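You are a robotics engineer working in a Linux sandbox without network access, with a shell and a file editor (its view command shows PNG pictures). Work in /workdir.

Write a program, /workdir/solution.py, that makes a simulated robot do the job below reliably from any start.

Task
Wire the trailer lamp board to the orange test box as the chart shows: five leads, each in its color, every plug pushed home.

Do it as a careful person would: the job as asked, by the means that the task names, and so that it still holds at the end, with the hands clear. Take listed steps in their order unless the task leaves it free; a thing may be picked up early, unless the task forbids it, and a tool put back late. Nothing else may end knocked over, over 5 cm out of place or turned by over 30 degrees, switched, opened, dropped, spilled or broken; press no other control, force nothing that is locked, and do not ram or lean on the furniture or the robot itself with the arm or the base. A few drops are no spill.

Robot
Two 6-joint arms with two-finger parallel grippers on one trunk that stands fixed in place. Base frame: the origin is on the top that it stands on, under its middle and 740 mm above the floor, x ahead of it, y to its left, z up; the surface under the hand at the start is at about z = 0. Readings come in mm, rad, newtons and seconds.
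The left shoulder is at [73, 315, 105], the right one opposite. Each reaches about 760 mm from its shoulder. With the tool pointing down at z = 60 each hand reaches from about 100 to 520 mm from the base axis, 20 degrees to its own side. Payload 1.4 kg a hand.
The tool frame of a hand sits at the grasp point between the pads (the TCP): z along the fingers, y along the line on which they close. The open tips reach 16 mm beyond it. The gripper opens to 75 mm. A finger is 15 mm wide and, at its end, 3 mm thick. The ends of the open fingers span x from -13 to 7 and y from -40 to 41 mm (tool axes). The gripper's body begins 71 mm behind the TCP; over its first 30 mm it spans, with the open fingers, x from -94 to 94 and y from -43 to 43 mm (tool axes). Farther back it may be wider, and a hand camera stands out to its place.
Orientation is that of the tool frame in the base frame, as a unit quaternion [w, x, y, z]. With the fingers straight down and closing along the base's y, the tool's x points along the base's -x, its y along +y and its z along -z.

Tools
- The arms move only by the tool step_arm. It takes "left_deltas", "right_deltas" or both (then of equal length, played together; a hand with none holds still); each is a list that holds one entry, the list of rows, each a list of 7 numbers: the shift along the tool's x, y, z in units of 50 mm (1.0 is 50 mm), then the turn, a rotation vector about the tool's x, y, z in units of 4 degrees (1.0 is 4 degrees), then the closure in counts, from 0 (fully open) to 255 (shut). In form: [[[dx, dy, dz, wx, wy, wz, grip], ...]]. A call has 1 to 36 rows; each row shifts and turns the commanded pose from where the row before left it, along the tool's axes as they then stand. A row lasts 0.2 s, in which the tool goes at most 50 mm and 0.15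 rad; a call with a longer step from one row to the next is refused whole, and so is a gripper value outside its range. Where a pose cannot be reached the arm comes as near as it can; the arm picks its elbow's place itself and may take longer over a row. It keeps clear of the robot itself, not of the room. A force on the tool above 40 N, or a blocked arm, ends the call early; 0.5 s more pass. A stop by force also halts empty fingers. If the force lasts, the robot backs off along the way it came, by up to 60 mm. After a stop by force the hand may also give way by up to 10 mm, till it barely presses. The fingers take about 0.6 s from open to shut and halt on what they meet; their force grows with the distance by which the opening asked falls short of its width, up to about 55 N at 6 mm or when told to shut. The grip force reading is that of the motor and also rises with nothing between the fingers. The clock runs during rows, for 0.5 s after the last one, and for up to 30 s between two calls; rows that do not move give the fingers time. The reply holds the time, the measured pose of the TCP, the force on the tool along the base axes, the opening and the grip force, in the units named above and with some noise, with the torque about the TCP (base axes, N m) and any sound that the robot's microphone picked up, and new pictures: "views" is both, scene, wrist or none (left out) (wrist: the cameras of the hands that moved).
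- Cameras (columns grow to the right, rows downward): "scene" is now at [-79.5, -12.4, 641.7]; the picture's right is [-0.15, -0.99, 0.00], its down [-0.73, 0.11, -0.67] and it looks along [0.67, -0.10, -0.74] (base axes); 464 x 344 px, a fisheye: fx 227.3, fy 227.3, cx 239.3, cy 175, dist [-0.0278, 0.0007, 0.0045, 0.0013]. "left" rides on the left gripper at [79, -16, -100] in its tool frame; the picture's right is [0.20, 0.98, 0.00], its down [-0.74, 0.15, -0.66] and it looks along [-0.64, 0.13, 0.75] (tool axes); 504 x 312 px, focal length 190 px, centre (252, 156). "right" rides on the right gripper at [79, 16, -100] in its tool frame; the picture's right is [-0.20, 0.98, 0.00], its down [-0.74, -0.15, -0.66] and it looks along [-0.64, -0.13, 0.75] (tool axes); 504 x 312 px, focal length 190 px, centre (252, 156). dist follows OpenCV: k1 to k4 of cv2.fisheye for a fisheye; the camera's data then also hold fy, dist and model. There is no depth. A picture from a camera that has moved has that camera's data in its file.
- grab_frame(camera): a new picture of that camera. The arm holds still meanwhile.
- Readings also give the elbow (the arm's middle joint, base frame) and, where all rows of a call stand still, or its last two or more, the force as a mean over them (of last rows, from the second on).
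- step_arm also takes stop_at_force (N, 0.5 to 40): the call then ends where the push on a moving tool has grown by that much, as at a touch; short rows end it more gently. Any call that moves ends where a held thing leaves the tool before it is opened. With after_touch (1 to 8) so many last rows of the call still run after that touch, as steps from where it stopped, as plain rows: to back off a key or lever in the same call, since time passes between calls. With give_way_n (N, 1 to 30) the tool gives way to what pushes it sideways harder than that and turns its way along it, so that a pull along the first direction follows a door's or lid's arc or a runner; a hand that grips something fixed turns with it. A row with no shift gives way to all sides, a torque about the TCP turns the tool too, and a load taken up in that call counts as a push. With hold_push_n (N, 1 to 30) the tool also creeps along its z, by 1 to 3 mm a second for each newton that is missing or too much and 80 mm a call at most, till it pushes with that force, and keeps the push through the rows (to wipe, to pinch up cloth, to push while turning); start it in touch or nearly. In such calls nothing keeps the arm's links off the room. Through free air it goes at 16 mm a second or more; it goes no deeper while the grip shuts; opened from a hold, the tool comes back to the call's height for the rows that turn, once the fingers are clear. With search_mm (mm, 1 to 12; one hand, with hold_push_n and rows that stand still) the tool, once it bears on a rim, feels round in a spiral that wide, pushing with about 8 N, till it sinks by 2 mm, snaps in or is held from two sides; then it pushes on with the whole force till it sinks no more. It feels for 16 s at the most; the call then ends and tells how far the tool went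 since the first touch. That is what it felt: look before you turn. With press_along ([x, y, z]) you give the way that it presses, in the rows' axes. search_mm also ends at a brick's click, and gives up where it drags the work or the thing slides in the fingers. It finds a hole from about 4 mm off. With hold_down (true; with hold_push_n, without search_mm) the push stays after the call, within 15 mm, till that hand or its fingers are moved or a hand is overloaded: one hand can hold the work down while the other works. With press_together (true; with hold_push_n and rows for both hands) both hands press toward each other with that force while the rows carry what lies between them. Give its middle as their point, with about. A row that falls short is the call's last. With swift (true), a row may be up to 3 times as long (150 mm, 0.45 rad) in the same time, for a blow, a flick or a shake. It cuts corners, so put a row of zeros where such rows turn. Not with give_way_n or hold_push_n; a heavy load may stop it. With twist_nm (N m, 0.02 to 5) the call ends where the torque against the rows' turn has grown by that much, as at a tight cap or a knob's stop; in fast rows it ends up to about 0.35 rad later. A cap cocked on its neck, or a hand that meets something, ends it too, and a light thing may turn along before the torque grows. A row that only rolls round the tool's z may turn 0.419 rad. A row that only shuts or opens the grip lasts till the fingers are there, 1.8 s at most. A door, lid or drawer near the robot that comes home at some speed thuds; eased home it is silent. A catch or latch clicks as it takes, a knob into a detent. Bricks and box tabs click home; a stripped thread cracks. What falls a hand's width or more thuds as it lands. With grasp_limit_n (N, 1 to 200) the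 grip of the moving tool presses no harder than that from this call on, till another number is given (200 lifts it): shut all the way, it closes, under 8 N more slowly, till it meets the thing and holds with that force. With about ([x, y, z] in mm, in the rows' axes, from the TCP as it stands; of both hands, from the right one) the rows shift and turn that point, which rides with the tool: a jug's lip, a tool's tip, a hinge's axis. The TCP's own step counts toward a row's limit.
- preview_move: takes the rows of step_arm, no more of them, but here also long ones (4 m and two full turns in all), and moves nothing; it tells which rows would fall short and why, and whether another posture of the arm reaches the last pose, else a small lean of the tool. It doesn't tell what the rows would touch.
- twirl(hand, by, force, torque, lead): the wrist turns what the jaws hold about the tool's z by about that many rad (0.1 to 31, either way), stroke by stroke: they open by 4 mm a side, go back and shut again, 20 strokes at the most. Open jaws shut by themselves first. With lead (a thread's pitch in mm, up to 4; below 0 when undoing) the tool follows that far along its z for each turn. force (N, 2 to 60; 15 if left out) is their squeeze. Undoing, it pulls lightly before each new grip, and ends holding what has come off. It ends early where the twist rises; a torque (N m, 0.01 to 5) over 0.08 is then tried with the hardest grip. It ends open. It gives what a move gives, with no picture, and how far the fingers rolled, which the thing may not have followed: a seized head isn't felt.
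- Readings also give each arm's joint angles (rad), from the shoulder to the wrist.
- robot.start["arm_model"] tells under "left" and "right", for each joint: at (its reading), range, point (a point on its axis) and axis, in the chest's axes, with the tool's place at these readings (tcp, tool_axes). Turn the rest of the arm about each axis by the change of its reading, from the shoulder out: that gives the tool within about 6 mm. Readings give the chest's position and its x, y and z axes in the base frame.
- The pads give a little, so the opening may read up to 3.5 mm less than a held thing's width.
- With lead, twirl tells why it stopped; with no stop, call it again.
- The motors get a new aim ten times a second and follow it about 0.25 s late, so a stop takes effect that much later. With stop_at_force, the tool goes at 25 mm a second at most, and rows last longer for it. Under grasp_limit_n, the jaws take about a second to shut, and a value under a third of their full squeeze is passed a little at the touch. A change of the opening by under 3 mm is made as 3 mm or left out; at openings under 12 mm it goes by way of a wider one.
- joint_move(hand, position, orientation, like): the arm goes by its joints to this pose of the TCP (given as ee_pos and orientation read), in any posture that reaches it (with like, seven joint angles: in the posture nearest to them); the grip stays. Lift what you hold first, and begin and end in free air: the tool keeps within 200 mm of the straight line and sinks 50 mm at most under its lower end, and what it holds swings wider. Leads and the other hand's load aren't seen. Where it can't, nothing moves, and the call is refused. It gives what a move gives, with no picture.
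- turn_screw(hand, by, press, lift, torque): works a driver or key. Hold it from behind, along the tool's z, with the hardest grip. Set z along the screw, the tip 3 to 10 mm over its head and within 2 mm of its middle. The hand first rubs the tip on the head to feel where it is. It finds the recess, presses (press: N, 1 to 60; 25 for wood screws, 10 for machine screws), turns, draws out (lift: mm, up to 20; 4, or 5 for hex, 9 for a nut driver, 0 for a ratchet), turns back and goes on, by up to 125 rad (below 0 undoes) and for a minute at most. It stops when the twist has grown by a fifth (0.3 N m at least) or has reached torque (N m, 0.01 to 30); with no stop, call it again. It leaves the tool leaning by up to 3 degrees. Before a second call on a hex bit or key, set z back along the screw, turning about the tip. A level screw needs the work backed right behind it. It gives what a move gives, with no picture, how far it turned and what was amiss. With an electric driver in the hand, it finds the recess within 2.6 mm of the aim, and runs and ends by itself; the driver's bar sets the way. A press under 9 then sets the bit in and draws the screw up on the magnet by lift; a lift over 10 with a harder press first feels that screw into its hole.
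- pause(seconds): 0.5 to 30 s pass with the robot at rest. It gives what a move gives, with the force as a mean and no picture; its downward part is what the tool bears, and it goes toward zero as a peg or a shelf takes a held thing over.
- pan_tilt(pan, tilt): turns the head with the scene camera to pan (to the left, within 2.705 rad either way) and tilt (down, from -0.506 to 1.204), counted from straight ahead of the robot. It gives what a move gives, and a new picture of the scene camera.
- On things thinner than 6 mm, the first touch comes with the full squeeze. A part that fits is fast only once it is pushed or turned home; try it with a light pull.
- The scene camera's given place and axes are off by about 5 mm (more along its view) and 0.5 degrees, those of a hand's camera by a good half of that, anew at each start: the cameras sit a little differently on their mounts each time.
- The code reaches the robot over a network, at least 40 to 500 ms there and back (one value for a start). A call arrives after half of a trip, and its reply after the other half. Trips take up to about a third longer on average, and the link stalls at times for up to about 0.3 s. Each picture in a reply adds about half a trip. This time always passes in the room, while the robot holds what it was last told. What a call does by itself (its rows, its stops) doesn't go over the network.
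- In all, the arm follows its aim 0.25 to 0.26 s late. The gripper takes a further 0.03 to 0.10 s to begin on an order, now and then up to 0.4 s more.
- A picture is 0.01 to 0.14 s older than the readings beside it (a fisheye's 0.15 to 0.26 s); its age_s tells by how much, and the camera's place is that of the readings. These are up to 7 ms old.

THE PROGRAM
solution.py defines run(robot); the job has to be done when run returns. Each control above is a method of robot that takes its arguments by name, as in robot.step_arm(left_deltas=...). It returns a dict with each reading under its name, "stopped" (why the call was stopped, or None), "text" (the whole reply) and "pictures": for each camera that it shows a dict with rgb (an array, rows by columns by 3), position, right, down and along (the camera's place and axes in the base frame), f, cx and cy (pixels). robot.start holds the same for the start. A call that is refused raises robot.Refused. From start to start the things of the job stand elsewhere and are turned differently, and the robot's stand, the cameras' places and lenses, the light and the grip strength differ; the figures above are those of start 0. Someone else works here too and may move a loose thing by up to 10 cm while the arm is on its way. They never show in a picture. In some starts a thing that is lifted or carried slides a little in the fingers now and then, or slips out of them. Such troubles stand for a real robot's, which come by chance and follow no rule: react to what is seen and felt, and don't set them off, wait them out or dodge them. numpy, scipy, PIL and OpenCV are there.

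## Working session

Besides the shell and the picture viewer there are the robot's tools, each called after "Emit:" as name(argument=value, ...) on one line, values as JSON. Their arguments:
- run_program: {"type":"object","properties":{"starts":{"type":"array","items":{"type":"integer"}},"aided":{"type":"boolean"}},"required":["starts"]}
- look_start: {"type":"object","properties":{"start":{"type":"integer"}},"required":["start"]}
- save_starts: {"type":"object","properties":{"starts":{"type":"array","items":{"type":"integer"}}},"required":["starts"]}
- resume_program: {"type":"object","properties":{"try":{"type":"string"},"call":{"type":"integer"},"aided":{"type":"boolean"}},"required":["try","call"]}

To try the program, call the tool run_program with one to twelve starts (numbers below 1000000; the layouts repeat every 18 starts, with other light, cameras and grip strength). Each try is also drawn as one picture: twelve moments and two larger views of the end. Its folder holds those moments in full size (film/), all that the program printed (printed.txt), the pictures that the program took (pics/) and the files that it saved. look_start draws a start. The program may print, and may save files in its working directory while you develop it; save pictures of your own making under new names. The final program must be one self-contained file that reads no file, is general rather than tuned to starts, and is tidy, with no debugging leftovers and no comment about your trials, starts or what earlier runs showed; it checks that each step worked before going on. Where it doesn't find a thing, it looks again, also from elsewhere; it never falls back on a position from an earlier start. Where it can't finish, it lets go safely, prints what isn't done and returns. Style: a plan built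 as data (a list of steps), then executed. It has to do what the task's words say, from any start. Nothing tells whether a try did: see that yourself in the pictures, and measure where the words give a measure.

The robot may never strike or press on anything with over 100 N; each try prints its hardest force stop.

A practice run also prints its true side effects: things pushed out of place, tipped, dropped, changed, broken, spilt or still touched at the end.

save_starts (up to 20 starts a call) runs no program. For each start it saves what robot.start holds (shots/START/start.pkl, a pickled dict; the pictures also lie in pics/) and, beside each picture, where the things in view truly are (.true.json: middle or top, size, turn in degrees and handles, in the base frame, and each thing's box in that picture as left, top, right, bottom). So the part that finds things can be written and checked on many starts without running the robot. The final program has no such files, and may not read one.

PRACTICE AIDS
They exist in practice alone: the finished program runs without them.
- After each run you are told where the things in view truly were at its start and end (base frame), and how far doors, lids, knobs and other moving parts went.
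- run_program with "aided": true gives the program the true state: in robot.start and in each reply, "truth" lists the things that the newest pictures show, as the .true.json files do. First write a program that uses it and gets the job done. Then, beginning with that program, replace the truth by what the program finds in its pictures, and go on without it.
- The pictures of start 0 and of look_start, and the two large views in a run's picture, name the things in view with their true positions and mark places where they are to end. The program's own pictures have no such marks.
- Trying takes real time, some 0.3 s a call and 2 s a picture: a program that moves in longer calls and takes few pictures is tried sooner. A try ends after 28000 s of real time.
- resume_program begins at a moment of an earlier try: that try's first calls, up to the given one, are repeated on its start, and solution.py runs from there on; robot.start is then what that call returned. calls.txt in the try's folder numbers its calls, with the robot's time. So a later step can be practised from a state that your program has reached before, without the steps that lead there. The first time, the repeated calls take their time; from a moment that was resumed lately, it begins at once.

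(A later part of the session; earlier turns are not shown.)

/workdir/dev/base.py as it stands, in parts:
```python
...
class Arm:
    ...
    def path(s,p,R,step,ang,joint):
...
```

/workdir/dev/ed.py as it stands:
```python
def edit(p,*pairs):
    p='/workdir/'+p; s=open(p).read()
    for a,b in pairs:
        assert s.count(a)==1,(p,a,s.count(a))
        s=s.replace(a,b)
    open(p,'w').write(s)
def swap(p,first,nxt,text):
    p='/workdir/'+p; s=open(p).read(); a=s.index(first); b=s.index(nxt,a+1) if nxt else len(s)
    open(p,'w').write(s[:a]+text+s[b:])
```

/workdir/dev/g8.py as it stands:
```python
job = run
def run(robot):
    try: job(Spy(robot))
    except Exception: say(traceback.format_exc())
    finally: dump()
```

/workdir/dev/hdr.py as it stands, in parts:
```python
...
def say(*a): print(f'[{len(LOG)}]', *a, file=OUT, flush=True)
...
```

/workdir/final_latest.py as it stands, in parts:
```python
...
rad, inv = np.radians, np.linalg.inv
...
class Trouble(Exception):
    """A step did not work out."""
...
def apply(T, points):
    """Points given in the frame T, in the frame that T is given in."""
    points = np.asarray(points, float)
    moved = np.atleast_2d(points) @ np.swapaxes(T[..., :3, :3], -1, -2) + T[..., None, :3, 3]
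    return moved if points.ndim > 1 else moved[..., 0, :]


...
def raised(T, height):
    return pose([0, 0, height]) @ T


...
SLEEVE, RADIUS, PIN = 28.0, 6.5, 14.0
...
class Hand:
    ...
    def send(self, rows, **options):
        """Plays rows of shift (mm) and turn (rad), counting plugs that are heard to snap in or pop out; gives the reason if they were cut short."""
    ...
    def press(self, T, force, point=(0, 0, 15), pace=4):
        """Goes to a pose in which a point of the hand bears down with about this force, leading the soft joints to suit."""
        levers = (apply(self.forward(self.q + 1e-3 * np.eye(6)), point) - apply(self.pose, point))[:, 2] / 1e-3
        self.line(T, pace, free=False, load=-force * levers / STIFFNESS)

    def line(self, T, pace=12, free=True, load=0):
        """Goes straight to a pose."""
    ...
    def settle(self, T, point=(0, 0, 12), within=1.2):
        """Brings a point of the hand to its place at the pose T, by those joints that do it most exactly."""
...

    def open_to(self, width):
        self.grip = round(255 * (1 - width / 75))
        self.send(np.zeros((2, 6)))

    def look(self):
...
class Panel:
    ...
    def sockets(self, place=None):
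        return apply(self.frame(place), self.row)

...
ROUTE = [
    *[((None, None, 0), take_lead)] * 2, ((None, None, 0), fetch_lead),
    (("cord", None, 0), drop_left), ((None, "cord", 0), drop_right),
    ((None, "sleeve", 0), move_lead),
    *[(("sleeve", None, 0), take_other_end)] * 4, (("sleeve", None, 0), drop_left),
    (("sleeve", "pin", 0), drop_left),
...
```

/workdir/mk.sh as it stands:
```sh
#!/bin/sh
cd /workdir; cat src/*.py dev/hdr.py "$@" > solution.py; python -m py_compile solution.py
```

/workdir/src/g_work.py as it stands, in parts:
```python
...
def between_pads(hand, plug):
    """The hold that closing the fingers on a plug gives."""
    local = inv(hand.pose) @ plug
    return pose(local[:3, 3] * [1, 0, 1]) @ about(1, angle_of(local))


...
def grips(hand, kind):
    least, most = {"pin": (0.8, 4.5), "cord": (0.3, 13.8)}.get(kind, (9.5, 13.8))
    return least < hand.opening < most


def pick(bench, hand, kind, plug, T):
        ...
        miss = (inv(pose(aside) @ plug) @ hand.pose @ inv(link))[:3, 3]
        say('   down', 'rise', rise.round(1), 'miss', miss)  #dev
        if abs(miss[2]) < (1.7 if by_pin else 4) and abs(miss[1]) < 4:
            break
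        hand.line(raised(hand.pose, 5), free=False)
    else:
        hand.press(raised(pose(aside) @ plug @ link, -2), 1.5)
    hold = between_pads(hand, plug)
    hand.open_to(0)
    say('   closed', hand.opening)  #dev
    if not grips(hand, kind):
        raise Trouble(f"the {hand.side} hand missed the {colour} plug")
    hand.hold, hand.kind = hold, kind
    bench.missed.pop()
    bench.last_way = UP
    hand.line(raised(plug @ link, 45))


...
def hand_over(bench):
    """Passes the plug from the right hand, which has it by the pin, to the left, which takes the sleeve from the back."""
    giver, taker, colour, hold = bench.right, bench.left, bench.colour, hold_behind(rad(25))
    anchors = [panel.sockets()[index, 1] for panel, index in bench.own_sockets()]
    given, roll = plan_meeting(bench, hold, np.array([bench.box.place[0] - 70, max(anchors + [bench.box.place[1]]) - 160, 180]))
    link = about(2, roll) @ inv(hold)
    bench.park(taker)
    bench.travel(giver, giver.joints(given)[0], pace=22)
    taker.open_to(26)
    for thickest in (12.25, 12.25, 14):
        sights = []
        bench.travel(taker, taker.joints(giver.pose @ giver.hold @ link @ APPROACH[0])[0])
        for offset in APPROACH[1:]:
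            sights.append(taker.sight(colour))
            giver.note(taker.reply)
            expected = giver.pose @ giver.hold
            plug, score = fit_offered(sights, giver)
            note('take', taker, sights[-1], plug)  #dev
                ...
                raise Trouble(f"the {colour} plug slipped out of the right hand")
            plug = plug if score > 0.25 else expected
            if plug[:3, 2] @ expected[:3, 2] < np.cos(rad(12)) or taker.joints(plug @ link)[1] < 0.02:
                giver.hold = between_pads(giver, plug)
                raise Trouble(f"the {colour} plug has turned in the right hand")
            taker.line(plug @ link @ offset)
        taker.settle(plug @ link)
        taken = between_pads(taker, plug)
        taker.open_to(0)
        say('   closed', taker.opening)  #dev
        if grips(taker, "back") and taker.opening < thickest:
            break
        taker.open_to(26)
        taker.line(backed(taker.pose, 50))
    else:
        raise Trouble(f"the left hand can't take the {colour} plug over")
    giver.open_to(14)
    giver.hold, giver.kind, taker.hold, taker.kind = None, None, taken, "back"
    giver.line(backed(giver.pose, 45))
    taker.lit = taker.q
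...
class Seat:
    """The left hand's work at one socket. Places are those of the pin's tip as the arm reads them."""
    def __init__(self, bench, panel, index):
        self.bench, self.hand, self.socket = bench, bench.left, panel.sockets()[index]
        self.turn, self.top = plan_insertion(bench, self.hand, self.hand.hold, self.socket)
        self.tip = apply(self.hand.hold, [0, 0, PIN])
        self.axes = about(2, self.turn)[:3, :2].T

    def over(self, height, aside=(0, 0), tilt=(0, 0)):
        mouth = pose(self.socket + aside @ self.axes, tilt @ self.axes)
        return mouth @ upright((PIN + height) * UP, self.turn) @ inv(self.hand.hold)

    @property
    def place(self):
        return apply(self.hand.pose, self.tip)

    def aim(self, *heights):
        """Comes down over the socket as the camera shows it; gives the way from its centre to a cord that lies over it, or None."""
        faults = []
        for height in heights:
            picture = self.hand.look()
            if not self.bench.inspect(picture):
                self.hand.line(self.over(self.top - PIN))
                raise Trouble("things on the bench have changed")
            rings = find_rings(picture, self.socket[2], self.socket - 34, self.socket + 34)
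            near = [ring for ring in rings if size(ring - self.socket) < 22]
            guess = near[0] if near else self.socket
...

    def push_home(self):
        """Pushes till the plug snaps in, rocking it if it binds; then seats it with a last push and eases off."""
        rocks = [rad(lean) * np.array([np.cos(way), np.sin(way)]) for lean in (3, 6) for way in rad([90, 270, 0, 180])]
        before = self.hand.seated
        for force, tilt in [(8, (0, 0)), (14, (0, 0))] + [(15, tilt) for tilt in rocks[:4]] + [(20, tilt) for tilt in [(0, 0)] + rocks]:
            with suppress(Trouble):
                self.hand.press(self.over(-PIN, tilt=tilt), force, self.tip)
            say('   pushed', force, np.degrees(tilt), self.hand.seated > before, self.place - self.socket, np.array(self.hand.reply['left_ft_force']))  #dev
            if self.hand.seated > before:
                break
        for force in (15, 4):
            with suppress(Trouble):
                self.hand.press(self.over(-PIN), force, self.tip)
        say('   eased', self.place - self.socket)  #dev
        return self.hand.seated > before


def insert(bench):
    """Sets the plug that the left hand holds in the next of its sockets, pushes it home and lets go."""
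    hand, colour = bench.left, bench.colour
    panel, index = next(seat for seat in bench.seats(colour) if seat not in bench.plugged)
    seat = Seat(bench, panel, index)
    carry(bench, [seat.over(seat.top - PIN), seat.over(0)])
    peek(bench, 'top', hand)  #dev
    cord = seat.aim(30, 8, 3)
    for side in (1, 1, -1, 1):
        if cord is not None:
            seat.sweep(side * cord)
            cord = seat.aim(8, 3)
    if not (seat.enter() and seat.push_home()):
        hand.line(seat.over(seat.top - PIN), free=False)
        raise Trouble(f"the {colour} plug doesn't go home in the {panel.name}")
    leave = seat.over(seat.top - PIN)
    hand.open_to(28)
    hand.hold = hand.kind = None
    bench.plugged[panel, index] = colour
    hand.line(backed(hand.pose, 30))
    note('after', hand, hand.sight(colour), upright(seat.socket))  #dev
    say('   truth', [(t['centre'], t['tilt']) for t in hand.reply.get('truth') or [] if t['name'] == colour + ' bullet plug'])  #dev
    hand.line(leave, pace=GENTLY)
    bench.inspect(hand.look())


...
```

```bash
cd /workdir; cp -r src old/src_046; cp final_latest.py old/final_046.py; python - <<'E'
exec(open('dev/ed.py').read() if __import__('os').path.exists('dev/ed.py') else open('ed.py').read())
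edit('src/d_hand.py', ("""    def open_to(self, width):
        self.grip = round(255 * (1 - width / 75))
        self.send(np.zeros((2, 6)))
""", """    def open_to(self, width, **options):
        self.grip = round(255 * (1 - width / 75))
        self.send(np.zeros((2, 6)), **options)

    def close_on_sleeve(self, widest):
        \"\"\"Shuts lightly, so that a cord beside the sleeve can slip away, and then fully; opens again if it holds something wider.\"\"\"
        self.open_to(0, grasp_limit_n=5)
        say('   light', self.opening)  #dev
        self.open_to(0 if self.opening < widest + 1.5 else 26, grasp_limit_n=200)
        say('   closed', self.opening)  #dev
        return 9.5 < self.opening < widest
"""))
edit('src/g_work.py',
("for thickest in (12.25, 12.25, 14):", "for widest in (12.25, 12.25, 13.8):"),
("""        taker.open_to(0)
        say('   closed', taker.opening)  #dev
        if grips(taker, "back") and taker.opening < thickest:
""", """        if taker.close_on_sleeve(widest):
"""),
("""        self.bench, self.hand, self.socket = bench, bench.left, panel.sockets()[index]
""", """        self.bench, self.hand, self.socket, self.level = bench, bench.left, panel.sockets()[index], panel.height
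"""),
("""        self.tip = apply(self.hand.hold, [0, 0, PIN])
""", ""),
("""    @property
    def place(self):
""", """    @property
    def tip(self):
        return apply(self.hand.hold, [0, 0, PIN])

    @property
    def place(self):
"""),
("""    hand.open_to(0)
    if not grips(hand, "back"):
        raise Trouble(f"the left hand missed the {colour} plug")
""", """    if not hand.close_on_sleeve(13.8):
        raise Trouble(f"the left hand missed the {colour} plug")
"""))
s=open('src/g_work.py').read()
a=s.index('    def push_home(self):'); b=s.index('def insert(bench):')
s=s[:a]+'''    def push(self, force, tilt=(0, 0)):
        with suppress(Trouble):
            self.hand.press(self.over(-PIN, tilt=tilt), force, self.tip)
        say('   pushed', force, np.degrees(tilt), self.hand.seated, self.place - self.socket, 'tips', round(apply(self.hand.pose, [6, 0, 15])[2] - self.level, 1), np.array(self.hand.reply['left_ft_force']))  #dev

    def shift_hold(self, rise):
        """Takes the plug higher up while it stands in the socket."""
        hand = self.hand
        plug, goal = raised(hand.pose @ hand.hold, 2), raised(hand.pose, rise + 2)
        hand.open_to(18)
        hand.line(goal, free=False)
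        hand.settle(goal)
        hand.hold = between_pads(hand, plug)
        if not hand.close_on_sleeve(13.8):
            raise Trouble("the left hand has lost the plug at the socket")

    def push_home(self):
        """Pushes till the plug snaps in, rocking it if it binds; then seats it with a last push and eases off.
        Fingertips that have come down on the panel would keep the plug up, and take it higher."""
        rocks = [rad(lean) * np.array([np.cos(way), np.sin(way)]) for lean in (3, 6) for way in rad([90, 270, 0, 180])]
        before = self.hand.seated
        for pushes in ([(8,), (14,)], [(15, tilt) for tilt in rocks[:4]] + [(20, tilt) for tilt in [(0, 0)] + rocks]):
            for push in pushes:
                if self.hand.seated <= before:
                    self.push(*push)
            self.push(15)
            self.push(4)
            if apply(self.hand.pose, [6, 0, 15])[2] < self.level + 3:
                self.shift_hold(9)
                self.push(15)
                self.push(4)
            if self.hand.seated > before:
                return True
        return False


'''+s[b:]
open('src/g_work.py','w').write(s)
E
cat > dev/k8.py <<'E'
home = Seat.push_home
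def deep(self):
    self.push(3); self.push(2)
    say('DEEP'); self.shift_hold(-10 if self.level > 45 else -13)
    return home(self)
Seat.push_home = deep
plan = make_plan
def make_plan(bench):
    steps = plan(bench); return [s for s in steps if s[0] == steps[0][0]][:len(ROUTE)] + steps[-1:]
E
./mk.sh dev/k8.py dev/g8.py; python - <<'E'
import glob,collections
for f in sorted(glob.glob('/workdir/runs/0[34][389]_*/out.txt')):
    c=collections.Counter(l.split()[2] for l in open(f) if 'STEP' in l and ('take_lead' in l or 'fetch' in l))
    if c and max(c.values())>2: print(f,dict(c))
E
```

```text
/workdir/runs/038_start106/out.txt {'green': 1, 'brown': 1, 'blue': 1, 'white': 5, 'yellow': 1}
/workdir/runs/039_start117/out.txt {'green': 1, 'brown': 1, 'white': 1, 'blue': 3, 'yellow': 11}
```

Emit:
run_program(starts=[130,134,122])

```text
start 130: the program ran to its end; ended at 621 s after 268 calls; force stops 0; side effects: none; picture: runs/052_start130/film.png
truly, at the start (base frame, mm): white test lead middle [383.0, 563.0, 5.0]; white bullet plug middle [257.0, 571.0, 7.0], turned 99.0 degrees; white bullet plug middle [262.0, 539.0, 7.0], turned 99.0 degrees; brown test lead middle [433.0, -321.0, 2.0]; brown bullet plug middle [320.0, -262.0, 7.0], turned 70.0 degrees; brown bullet plug middle [309.0, -292.0, 6.0], turned 70.0 degrees; yellow test lead middle [496.0, 588.0, 2.0]; yellow bullet plug middle [368.0, 583.0, 7.0], turned 100.0 degrees; yellow bullet plug middle [374.0, 551.0, 7.0], turned 100.0 degrees; green test lead middle [558.0, -238.0, 2.0]; green bullet plug middle [430.0, -231.0, 7.0], turned 94.0 degrees; green bullet plug middle [433.0, -263.0, 7.0], turned 94.0 degrees; blue test lead middle [580.0, 450.0, 2.0]; wiring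 chart middle [581.0, 54.0, 133.0], turned -90.0 degrees; trailer lamp board middle [410.0, 90.0, 46.0], turned -90.0 degrees; five way test box middle [270.0, 90.0, 24.0], turned -90.0 degrees
truly, at the end (base frame, mm): white test lead middle [383.0, 563.0, 5.0]; brown test lead middle [390.0, 64.0, 71.0]; brown bullet plug middle [392.0, 20.0, 51.0], turned 141.0 degrees; yellow test lead middle [496.0, 588.0, 2.0]; green test lead middle [558.0, -238.0, 2.0]; green bullet plug middle [431.0, -231.0, 6.0], turned 94.0 degrees; green bullet plug middle [432.0, -261.0, 7.0], turned 95.0 degrees; blue test lead middle [580.0, 450.0, 2.0]; five way test box middle [270.0, 90.0, 24.0], turned -90.0 degrees; trailer lamp board middle [410.0, 90.0, 46.0], turned -90.0 degrees
hand_over: the brown plug has turned in the right hand
Not done: the white plug in GROUND of the test box; the white plug in GROUND of the lamp board; the yellow plug in LEFT of the test box; the yellow plug in LEFT of the lamp board; the green plug in RIGHT of the test box; the green plug in RIGHT of the lamp board; the blue plug in BACKUP of the test box; the blue plug in BACKUP of the lamp board

start 134: the program ran to its end; ended at 349 s after 119 calls; force stops 0; side effects: none; picture: runs/052_start134/film.png
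truly, at the start (base frame, mm): white test lead middle [558.0, 712.0, 2.0]; white bullet plug middle [431.0, 708.0, 7.0], turned 99.0 degrees; white bullet plug middle [436.0, 676.0, 6.0], turned 99.0 degrees; brown test lead middle [376.0, -87.0, 2.0]; brown bullet plug middle [252.0, -121.0, 7.0], turned 112.0 degrees; brown bullet plug middle [265.0, -150.0, 6.0], turned 112.0 degrees; yellow test lead middle [409.0, 522.0, 2.0]; yellow bullet plug middle [299.0, 583.0, 7.0], turned 62.0 degrees; green test lead middle [514.0, -409.0, -9.0]; green bullet plug middle [403.0, -351.0, 6.0], turned 67.0 degrees; green bullet plug middle [390.0, -380.0, 7.0], turned 67.0 degrees; blue test lead middle [541.0, 429.0, 2.0]; trailer lamp board middle [410.0, 140.0, 46.0], turned -90.0 degrees
truly, at the end (base frame, mm): white test lead middle [558.0, 712.0, 2.0]; brown test lead middle [378.0, -60.0, 61.0]; brown bullet plug middle [231.0, -36.0, 11.0], turned -162.0 degrees; yellow test lead middle [409.0, 522.0, 2.0]; green test lead middle [514.0, -409.0, -9.0]; green bullet plug middle [403.0, -351.0, 6.0], turned 67.0 degrees; green bullet plug middle [390.0, -380.0, 7.0], turned 67.0 degrees; blue test lead middle [541.0, 429.0, 2.0]; five way test box middle [270.0, 140.0, 24.0], turned -90.0 degrees; trailer lamp board middle [417.0, 139.0, 46.0], turned -88.0 degrees
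hand_over: the brown plug has turned in the right hand
hand_over: the brown plug has turned in the right hand
hand_over: the brown plug has turned in the right hand
Not done: the white plug in GROUND of the test box; the white plug in GROUND of the lamp board; the brown plug in TAIL of the test box; the brown plug in TAIL of the lamp board; the yellow plug in LEFT of the test box; the yellow plug in LEFT of the lamp board; the green plug in RIGHT of the test box; the green plug in RIGHT of the lamp board; the blue plug in BACKUP of the test box; the blue plug in BACKUP of the lamp board

start 122: the program ran to its end; ended at 566 s after 234 calls; force stops 0; side effects: tw brown lead is still touched; picture: runs/052_start122/film.png
truly, at the start (base frame, mm): white test lead middle [337.0, 553.0, 2.0]; white bullet plug middle [210.0, 557.0, 7.0], turned 95.0 degrees; brown test lead middle [334.0, -234.0, 2.0]; brown bullet plug middle [217.0, -182.0, 6.0], turned 73.0 degrees; brown bullet plug middle [208.0, -213.0, 7.0], turned 73.0 degrees; yellow test lead middle [354.0, 465.0, 2.0]; green test lead middle [568.0, -222.0, 2.0]; green bullet plug middle [442.0, -244.0, 6.0], turned 107.0 degrees; green bullet plug middle [451.0, -275.0, 7.0], turned 107.0 degrees; blue test lead middle [547.0, 360.0, 2.0]; blue bullet plug middle [423.0, 388.0, 7.0], turned 85.0 degrees; blue bullet plug middle [420.0, 356.0, 7.0], turned 85.0 degrees; trailer lamp board middle [364.0, 97.0, 46.0], turned -89.0 degrees; wiring chart middle [559.0, 93.0, 133.0], turned -91.0 degrees; five way test box middle [220.0, 90.0, 24.0], turned -90.0 degrees
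truly, at the end (base frame, mm): white test lead middle [337.0, 553.0, 2.0]; brown test lead middle [128.0, -35.0, 22.0]; brown bullet plug middle [224.0, -123.0, 7.0], turned 56.0 degrees; yellow test lead middle [354.0, 465.0, 2.0]; green test lead middle [294.0, 6.0, 59.0]; green bullet plug middle [350.0, -53.0, 51.0], turned -122.0 degrees; blue test lead middle [547.0, 360.0, 2.0]; five way test box middle [220.0, 90.0, 24.0], turned -90.0 degrees; trailer lamp board middle [364.0, 97.0, 46.0], turned -89.0 degrees
Not done: the white plug in GROUND of the test box; the white plug in GROUND of the lamp board; the brown plug in TAIL of the test box; the brown plug in TAIL of the lamp board; the yellow plug in LEFT of the test box; the yellow plug in LEFT of the lamp board; the blue plug in BACKUP of the test box; the blue plug in BACKUP of the lamp board
```

```bash
cd /workdir; for s in 130 122; do echo == $s; ls runs/052_start$s; grep -nE "light|closed|DEEP|pushed|TROUBLE" runs/052_start$s/out.txt runs/052_start$s/printed.txt 2>/dev/null | cut -c1-220 | head -50; done
```

```text
== 130
cal.pkl
calls.txt
film
film.png
log.pkl
out.txt
pics
printed.txt
s114.pkl
s132.pkl
s175.pkl
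s190.pkl
s2.pkl
s206.pkl
s267.pkl
s52.pkl
s66.pkl
s94.pkl
solution.py
runs/052_start130/out.txt:20:[87]    closed 1.9
runs/052_start130/out.txt:26:[108]    light 12.5
runs/052_start130/out.txt:27:[109]    closed 11.5
runs/052_start130/out.txt:38:[131]    closed 1.9
runs/052_start130/out.txt:51:[154]    pushed 3 [0. 0.] 0 [ -0.5   0.2 -11.6] tips 12.1 [-0.4 -1.  12.4]
runs/052_start130/out.txt:52:[155]    pushed 2 [0. 0.] 0 [ -0.3   0.5 -11.6] tips 12.1 [-2.7  1.3  9.8]
runs/052_start130/out.txt:53:[155] DEEP
runs/052_start130/out.txt:55:[158]    light 12.5
runs/052_start130/out.txt:56:[159]    closed 11.5
runs/052_start130/out.txt:57:[160]    pushed 8 [0. 0.] 0 [ -0.2   1.4 -13.7] tips 0.1 [-2.   0.  20.3]
runs/052_start130/out.txt:58:[161]    pushed 14 [0. 0.] 0 [ -3.    3.  -17.9] tips -4.1 [-3.1  4.2 27.8]
runs/052_start130/out.txt:59:[162]    pushed 15 [0. 0.] 0 [ -1.2   1.9 -16. ] tips -2.2 [-2.7  4.3 22.4]
runs/052_start130/out.txt:60:[163]    pushed 4 [0. 0.] 0 [ -0.4  -0.  -12.6] tips 1.2 [-1.6  2.6  4. ]
runs/052_start130/out.txt:62:[167]    light 12.3
runs/052_start130/out.txt:63:[168]    closed 11.5
runs/052_start130/out.txt:64:[169]    pushed 15 [0. 0.] 1 [ -2.1   4.4 -18. ] tips 4.1 [-3.4  1.3 30.7]
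runs/052_start130/out.txt:65:[170]    pushed 4 [0. 0.] 1 [ -0.3  -0.5 -12.3] tips 9.8 [-1.8  2.   4.2]
runs/052_start130/out.txt:70:[182] TROUBLE the brown plug has turned in the right hand 
runs/052_start130/out.txt:76:[200]    light 12.6
runs/052_start130/out.txt:77:[201]    closed 11.7
runs/052_start130/out.txt:93:[236]    pushed 3 [0. 0.] 1 [  0.5  -0.4 -10.2] tips 12.4 [ 2.7 -2.4  8. ]
runs/052_start130/out.txt:94:[237]    pushed 2 [0. 0.] 1 [  0.3  -0.4 -11.6] tips 11.1 [-5.4  3.2  7. ]
runs/052_start130/out.txt:95:[237] DEEP
runs/052_start130/out.txt:97:[246]    light 12.6
runs/052_start130/out.txt:98:[247]    closed 11.7
runs/052_start130/out.txt:99:[248]    pushed 8 [0. 0.] 1 [  0.6  -0.1 -11.4] tips -0.7 [-4.6  1.1 22.1]
runs/052_start130/out.txt:100:[249]    pushed 14 [0. 0.] 1 [ -2.    2.3 -18.3] tips -7.5 [-6.7  3.8 27.8]
runs/052_start130/out.txt:101:[250]    pushed 15 [0. 0.] 1 [ -1.1   1.9 -14.4] tips -3.6 [-2.7  1.7 24.3]
runs/052_start130/out.txt:102:[251]    pushed 4 [0. 0.] 1 [  0.3  -0.8 -11.3] tips -0.5 [-6.   3.2  9.9]
runs/052_start130/out.txt:104:[258]    light 12.3
runs/052_start130/out.txt:105:[259]    closed 11.5
runs/052_start130/out.txt:106:[261]    pushed 15 [0. 0.] 2 [ -2.3   3.1 -23.7] tips -2.9 [-3.4  0.6 31.5]
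runs/052_start130/out.txt:107:[262]    pushed 4 [0. 0.] 2 [  0.3  -0.1 -16.3] tips 4.4 [-3.2  2.3  0.5]
== 122
cal.pkl
calls.txt
film
film.png
log.pkl
out.txt
pics
printed.txt
s109.pkl
s127.pkl
s168.pkl
s187.pkl
s2.pkl
s233.pkl
s52.pkl
s66.pkl
s95.pkl
solution.py
runs/052_start122/out.txt:22:[93]    closed 2.3
runs/052_start122/out.txt:28:[103]    light 12.5
runs/052_start122/out.txt:29:[104]    closed 11.8
runs/052_start122/out.txt:40:[126]    closed 2.1
runs/052_start122/out.txt:53:[147]    pushed 3 [0. 0.] 0 [ -0.3   0.4 -11.9] tips 10.8 [ 0.4  1.  12.6]
runs/052_start122/out.txt:54:[148]    pushed 2 [0. 0.] 0 [ -0.3   0.4 -11.9] tips 10.8 [-1.   1.1 10.1]
runs/052_start122/out.txt:55:[148] DEEP
runs/052_start122/out.txt:57:[151]    light 12.5
runs/052_start122/out.txt:58:[152]    closed 11.8
runs/052_start122/out.txt:59:[153]    pushed 8 [0. 0.] 0 [ -0.1   1.4 -13.4] tips -0.3 [-2.7  3.3 20.5]
runs/052_start122/out.txt:60:[154]    pushed 14 [0. 0.] 0 [ -1.5   1.9 -17.5] tips -4.4 [-3.2  7.5 23.2]
runs/052_start122/out.txt:61:[155]    pushed 15 [0. 0.] 0 [ -0.7   2.2 -16.7] tips -3.5 [-2.6  2.9 21.1]
runs/052_start122/out.txt:62:[156]    pushed 4 [0. 0.] 0 [ -0.7   0.2 -12.3] tips 0.8 [0.6 1.9 2.3]
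runs/052_start122/out.txt:64:[160]    light 12.3
runs/052_start122/out.txt:65:[161]    closed 11.8
runs/052_start122/out.txt:66:[162]    pushed 15 [0. 0.] 1 [ -2.1   4.6 -22.5] tips 0.1 [-1.1  5.  27.6]
runs/052_start122/out.txt:67:[163]    pushed 4 [0. 0.] 1 [ -0.3   1.4 -15.7] tips 6.9 [-1.1  0.1 -0.5]
runs/052_start122/out.txt:74:[181]    light 12.5
runs/052_start122/out.txt:75:[182]    closed 11.6
runs/052_start122/out.txt:87:[206]    pushed 3 [0. 0.] 1 [  0.1  -0.1 -11.1] tips 13.1 [ 2.1 -4.4  7.3]
runs/052_start122/out.txt:88:[207]    pushed 2 [0. 0.] 1 [  0.1  -0.1 -11.1] tips 13.1 [-1.9  1.3  8.4]
runs/052_start122/out.txt:89:[207] DEEP
runs/052_start122/out.txt:91:[214]    light 12.7
runs/052_start122/out.txt:92:[215]    closed 11.8
runs/052_start122/out.txt:93:[216]    pushed 8 [0. 0.] 1 [ -0.5  -0.2 -12.1] tips -1.0 [-3.   0.8 19.7]
runs/052_start122/out.txt:94:[217]    pushed 14 [0. 0.] 1 [ -2.6   2.5 -20.8] tips -9.6 [-4.2  4.7 26.6]
runs/052_start122/out.txt:95:[218]    pushed 15 [0. 0.] 1 [ -0.5   1.3 -14.6] tips -3.5 [-4.5  3.6 24.2]
runs/052_start122/out.txt:96:[219]    pushed 4 [0. 0.] 1 [  0.    0.1 -12.3] tips -1.1 [-5.8  6.2  8.9]
runs/052_start122/out.txt:98:[225]    light 12.5
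runs/052_start122/out.txt:99:[226]    closed 11.8
runs/052_start122/out.txt:100:[227]    pushed 15 [0. 0.] 2 [ -3.4   3.1 -27.4] tips -7.6 [-3.3  3.6 27. ]
runs/052_start122/out.txt:101:[228]    pushed 4 [0. 0.] 2 [ -0.8  -0.  -17. ] tips 2.8 [ 0.8 -0.6  2.1]
```

```bash
cd /workdir; diff -ru old/src_046 src; cat final.sh
```

```text
diff -ru old/src_046/d_hand.py src/d_hand.py
--- old/src_046/d_hand.py	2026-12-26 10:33:47.009807131 +0000
+++ src/d_hand.py	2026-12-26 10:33:47.061531924 +0000
@@ -144,9 +144,17 @@
         if size(miss(self.q)) > 9:
             raise Trouble(f"something holds the {self.side} hand back")
 
-    def open_to(self, width):
+    def open_to(self, width, **options):
         self.grip = round(255 * (1 - width / 75))
-        self.send(np.zeros((2, 6)))
+        self.send(np.zeros((2, 6)), **options)
+
+    def close_on_sleeve(self, widest):
+        """Shuts lightly, so that a cord beside the sleeve can slip away, and then fully; opens again if it holds something wider."""
+        self.open_to(0, grasp_limit_n=5)
+        say('   light', self.opening)  #dev
+        self.open_to(0 if self.opening < widest + 1.5 else 26, grasp_limit_n=200)
+        say('   closed', self.opening)  #dev
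+        return 9.5 < self.opening < widest
 
     def look(self):
         self.send(np.zeros((1, 6)), views="wrist")
diff -ru old/src_046/g_work.py src/g_work.py
--- old/src_046/g_work.py	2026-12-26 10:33:47.010373250 +0000
+++ src/g_work.py	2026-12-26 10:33:47.064304008 +0000
@@ -340,7 +340,7 @@
     bench.park(taker)
     bench.travel(giver, giver.joints(given)[0], pace=22)
     taker.open_to(26)
-    for thickest in (12.25, 12.25, 14):
+    for widest in (12.25, 12.25, 13.8):
         sights = []
         bench.travel(taker, taker.joints(giver.pose @ giver.hold @ link @ APPROACH[0])[0])
         for offset in APPROACH[1:]:
@@ -359,9 +359,7 @@
             taker.line(plug @ link @ offset)
         taker.settle(plug @ link)
         taken = between_pads(taker, plug)
-        taker.open_to(0)
-        say('   closed', taker.opening)  #dev
-        if grips(taker, "back") and taker.opening < thickest:
+        if taker.close_on_sleeve(widest):
             break
         taker.open_to(26)
         taker.line(backed(taker.pose, 50))
@@ -402,9 +400,8 @@
     """The left hand's work at one socket. Places are those of the pin's tip as the arm reads them."""
 
     def __init__(self, bench, panel, index):
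-        self.bench, self.hand, self.socket = bench, bench.left, panel.sockets()[index]
+        self.bench, self.hand, self.socket, self.level = bench, bench.left, panel.sockets()[index], panel.height
         self.turn, self.top = plan_insertion(bench, self.hand, self.hand.hold, self.socket)
-        self.tip = apply(self.hand.hold, [0, 0, PIN])
         self.axes = about(2, self.turn)[:3, :2].T
 
     def over(self, height, aside=(0, 0), tilt=(0, 0)):
@@ -412,6 +409,10 @@
         return mouth @ upright((PIN + height) * UP, self.turn) @ inv(self.hand.hold)
 
     @property
+    def tip(self):
+        return apply(self.hand.hold, [0, 0, PIN])
+
+    @property
     def place(self):
         return apply(self.hand.pose, self.tip)
 
@@ -475,21 +476,40 @@
             self.hand.line(self.over(3), free=False)
         return False
 
+    def push(self, force, tilt=(0, 0)):
+        with suppress(Trouble):
+            self.hand.press(self.over(-PIN, tilt=tilt), force, self.tip)
+        say('   pushed', force, np.degrees(tilt), self.hand.seated, self.place - self.socket, 'tips', round(apply(self.hand.pose, [6, 0, 15])[2] - self.level, 1), np.array(self.hand.reply['left_ft_force']))  #dev
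+
+    def shift_hold(self, rise):
+        """Takes the plug higher up while it stands in the socket."""
+        hand = self.hand
+        plug, goal = raised(hand.pose @ hand.hold, 2), raised(hand.pose, rise + 2)
+        hand.open_to(18)
+        hand.line(goal, free=False)
+        hand.settle(goal)
+        hand.hold = between_pads(hand, plug)
+        if not hand.close_on_sleeve(13.8):
+            raise Trouble("the left hand has lost the plug at the socket")
+
     def push_home(self):
-        """Pushes till the plug snaps in, rocking it if it binds; then seats it with a last push and eases off."""
+        """Pushes till the plug snaps in, rocking it if it binds; then seats it with a last push and eases off.
+        Fingertips that have come down on the panel would keep the plug up, and take it higher."""
         rocks = [rad(lean) * np.array([np.cos(way), np.sin(way)]) for lean in (3, 6) for way in rad([90, 270, 0, 180])]
         before = self.hand.seated
-        for force, tilt in [(8, (0, 0)), (14, (0, 0))] + [(15, tilt) for tilt in rocks[:4]] + [(20, tilt) for tilt in [(0, 0)] + rocks]:
-            with suppress(Trouble):
-                self.hand.press(self.over(-PIN, tilt=tilt), force, self.tip)
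-            say('   pushed', force, np.degrees(tilt), self.hand.seated > before, self.place - self.socket, np.array(self.hand.reply['left_ft_force']))  #dev
+        for pushes in ([(8,), (14,)], [(15, tilt) for tilt in rocks[:4]] + [(20, tilt) for tilt in [(0, 0)] + rocks]):
+            for push in pushes:
+                if self.hand.seated <= before:
+                    self.push(*push)
+            self.push(15)
+            self.push(4)
+            if apply(self.hand.pose, [6, 0, 15])[2] < self.level + 3:
+                self.shift_hold(9)
+                self.push(15)
+                self.push(4)
             if self.hand.seated > before:
-                break
-        for force in (15, 4):
-            with suppress(Trouble):
-                self.hand.press(self.over(-PIN), force, self.tip)
-        say('   eased', self.place - self.socket)  #dev
-        return self.hand.seated > before
+                return True
+        return False
 
 
 def insert(bench):
@@ -550,8 +570,7 @@
         seat.socket = plug[:3, 3]
     hand.line(seat.over(-PIN))
     hand.settle(seat.over(-PIN))
-    hand.open_to(0)
-    if not grips(hand, "back"):
+    if not hand.close_on_sleeve(13.8):
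         raise Trouble(f"the left hand missed the {colour} plug")
     for force in (6, 12, 18, 24):
         hand.press(seat.over(-PIN + 4), -force, seat.tip)
#!/bin/sh
cd /workdir; cat src/*.py | grep -v '#dev$' > solution.py; python -m py_compile solution.py && cp solution.py final_latest.py
```

```bash
cd /workdir; cat src/h_run.py; grep -n "ROUNDS" src/*.py
```

```text
# ---------------------------------------------------------------- the job

# The way of one lead. A step is due when the state is as given: how the left hand and the right hand hold the lead,
# and how many of its ends are set. Further steps for the same state are taken only if the ones before failed.
ROUTE = [
    *[((None, None, 0), take_lead)] * 2, ((None, None, 0), fetch_lead),
    (("cord", None, 0), drop_left), ((None, "cord", 0), drop_right),
    ((None, "sleeve", 0), move_lead),
    *[(("sleeve", None, 0), take_other_end)] * 4, (("sleeve", None, 0), drop_left),
    (("sleeve", "pin", 0), drop_left),
    *[((None, "pin", 0), hand_over)] * 3, ((None, "pin", 0), drop_right),
    *[(("back", None, 0), take_other_end)] * 4, (("back", None, 0), drop_left),
    *[(("back", "pin", 0), insert)] * 2, (("back", "pin", 0), drop_left),
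    *[((None, "pin", 1), hand_over)] * 3, ((None, "pin", 1), drop_right),
    (("back", None, 1), insert), (("back", None, 1), review_hold), (("back", None, 1), insert), (("back", None, 1), drop_left),
    ((None, None, 1), take_loose_end), ((None, None, 1), unplug),
]
ROUNDS = 5
IDLE = (None, None, 0)
PREPARATION = [(None, None, calibrate)] * 3 + [(None, IDLE, survey_leads)]


def make_plan(bench):
    """Steps of (colour, state, action): the leads on the right first, near leads before those beyond them; then a check,
    and all that again for what is still missing."""
    places = {colour: bench.last_seen.get(colour, np.array([900, 900, 0])) for colour in CHART}
    order = sorted(CHART, key=lambda colour: (places[colour][1] > bench.box.place[1], places[colour][0]))
    wiring = [(colour, state, action) for colour in order for state, action in ROUTE * ROUNDS]
    return wiring + [(None, IDLE, check_wiring)] + wiring + [(None, IDLE, withdraw)] * 3


def take_stock(bench):
    """After a trouble: hands that hold nothing open and withdraw."""
    for hand in bench.hands:
        hand.send(np.zeros((1, 6)))
        if hand.kind and not grips(hand, hand.kind):
            bench.last_seen[bench.colour] = hand.pose[:3, 3] * [1, 1, 0]
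            hand.kind = None
    for hand in bench.hands:
        if not hand.kind:
            with suppress(Trouble):
                release(bench, hand)


def execute(bench, steps):
    for colour, state, action in steps:
        try:
            if colour != bench.colour:
                for hand in bench.hands:
                    if hand.kind:
                        put_down(bench, hand)
                bench.colour = colour
            if state == bench.state:
                say('STEP', colour, state, action.__name__, round(bench.left.reply['time_s'])); save(bench, f's{len(LOG)}')  #dev
                action(bench)
        except (Trouble, bench.robot.Refused, ValueError, IndexError, cv2.error) as trouble:
            print(f"{action.__name__}: {trouble}")
            say('TROUBLE', trouble, '' if isinstance(trouble, Trouble) else traceback.format_exc())  #dev
            take_stock(bench)


def run(robot):
    bench = Bench(robot)
    execute(bench, PREPARATION)
    save(bench, 'cal')  #dev
    if bench.state:
        execute(bench, make_plan(bench))
    missing = [f"the {colour} plug in {CHART[colour]} of the {panel.name}"
               for colour in CHART for panel, index in bench.seats(colour) if (panel, index) not in bench.plugged]
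    print("Not done: " + "; ".join(missing) if missing else "All five leads are wired.")
    say('END', len(bench.plugged), bench.left.reply['time_s'], round(time.process_time()))  #dev
src/h_run.py:20:ROUNDS = 5
src/h_run.py:30:    wiring = [(colour, state, action) for colour in order for state, action in ROUTE * ROUNDS]
```

```bash
cd /workdir; sed -i 's/^ROUNDS = 5/ROUNDS = 3/' src/h_run.py; ./final.sh; grep -nE "say\(|note\(|peek|STORE|LOG|save\(|traceback|open\(|pickle|truth|import " solution.py; python -c "import solution; print('ok')"; python -m pyflakes solution.py 2>&1 | head; wc -l solution.py; grep -niE "trial|earlier run|start [0-9]|debug" solution.py; cp solution.py old/final_053.py; cp -r src old/src_053
```

```text
6:from contextlib import suppress
7:from itertools import permutations, product
9:import cv2
10:import numpy as np
11:from scipy.optimize import least_squares
12:from scipy.spatial import ConvexHull
13:from scipy.spatial.transform import Rotation
411:        self.note(robot.start)
416:    def note(self, reply):
452:            reply = self.note(self.robot.step_arm(**{f"{self.side}_deltas": [part]}, **options))
465:            self.note(self.robot.joint_move(hand=self.side, position=T[:3, 3].tolist(), like=self.reply[f"{self.side}_joint angles"],
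1466:            giver.note(taker.reply)
ok
python3.13: No module named pyflakes
1756 solution.py
```

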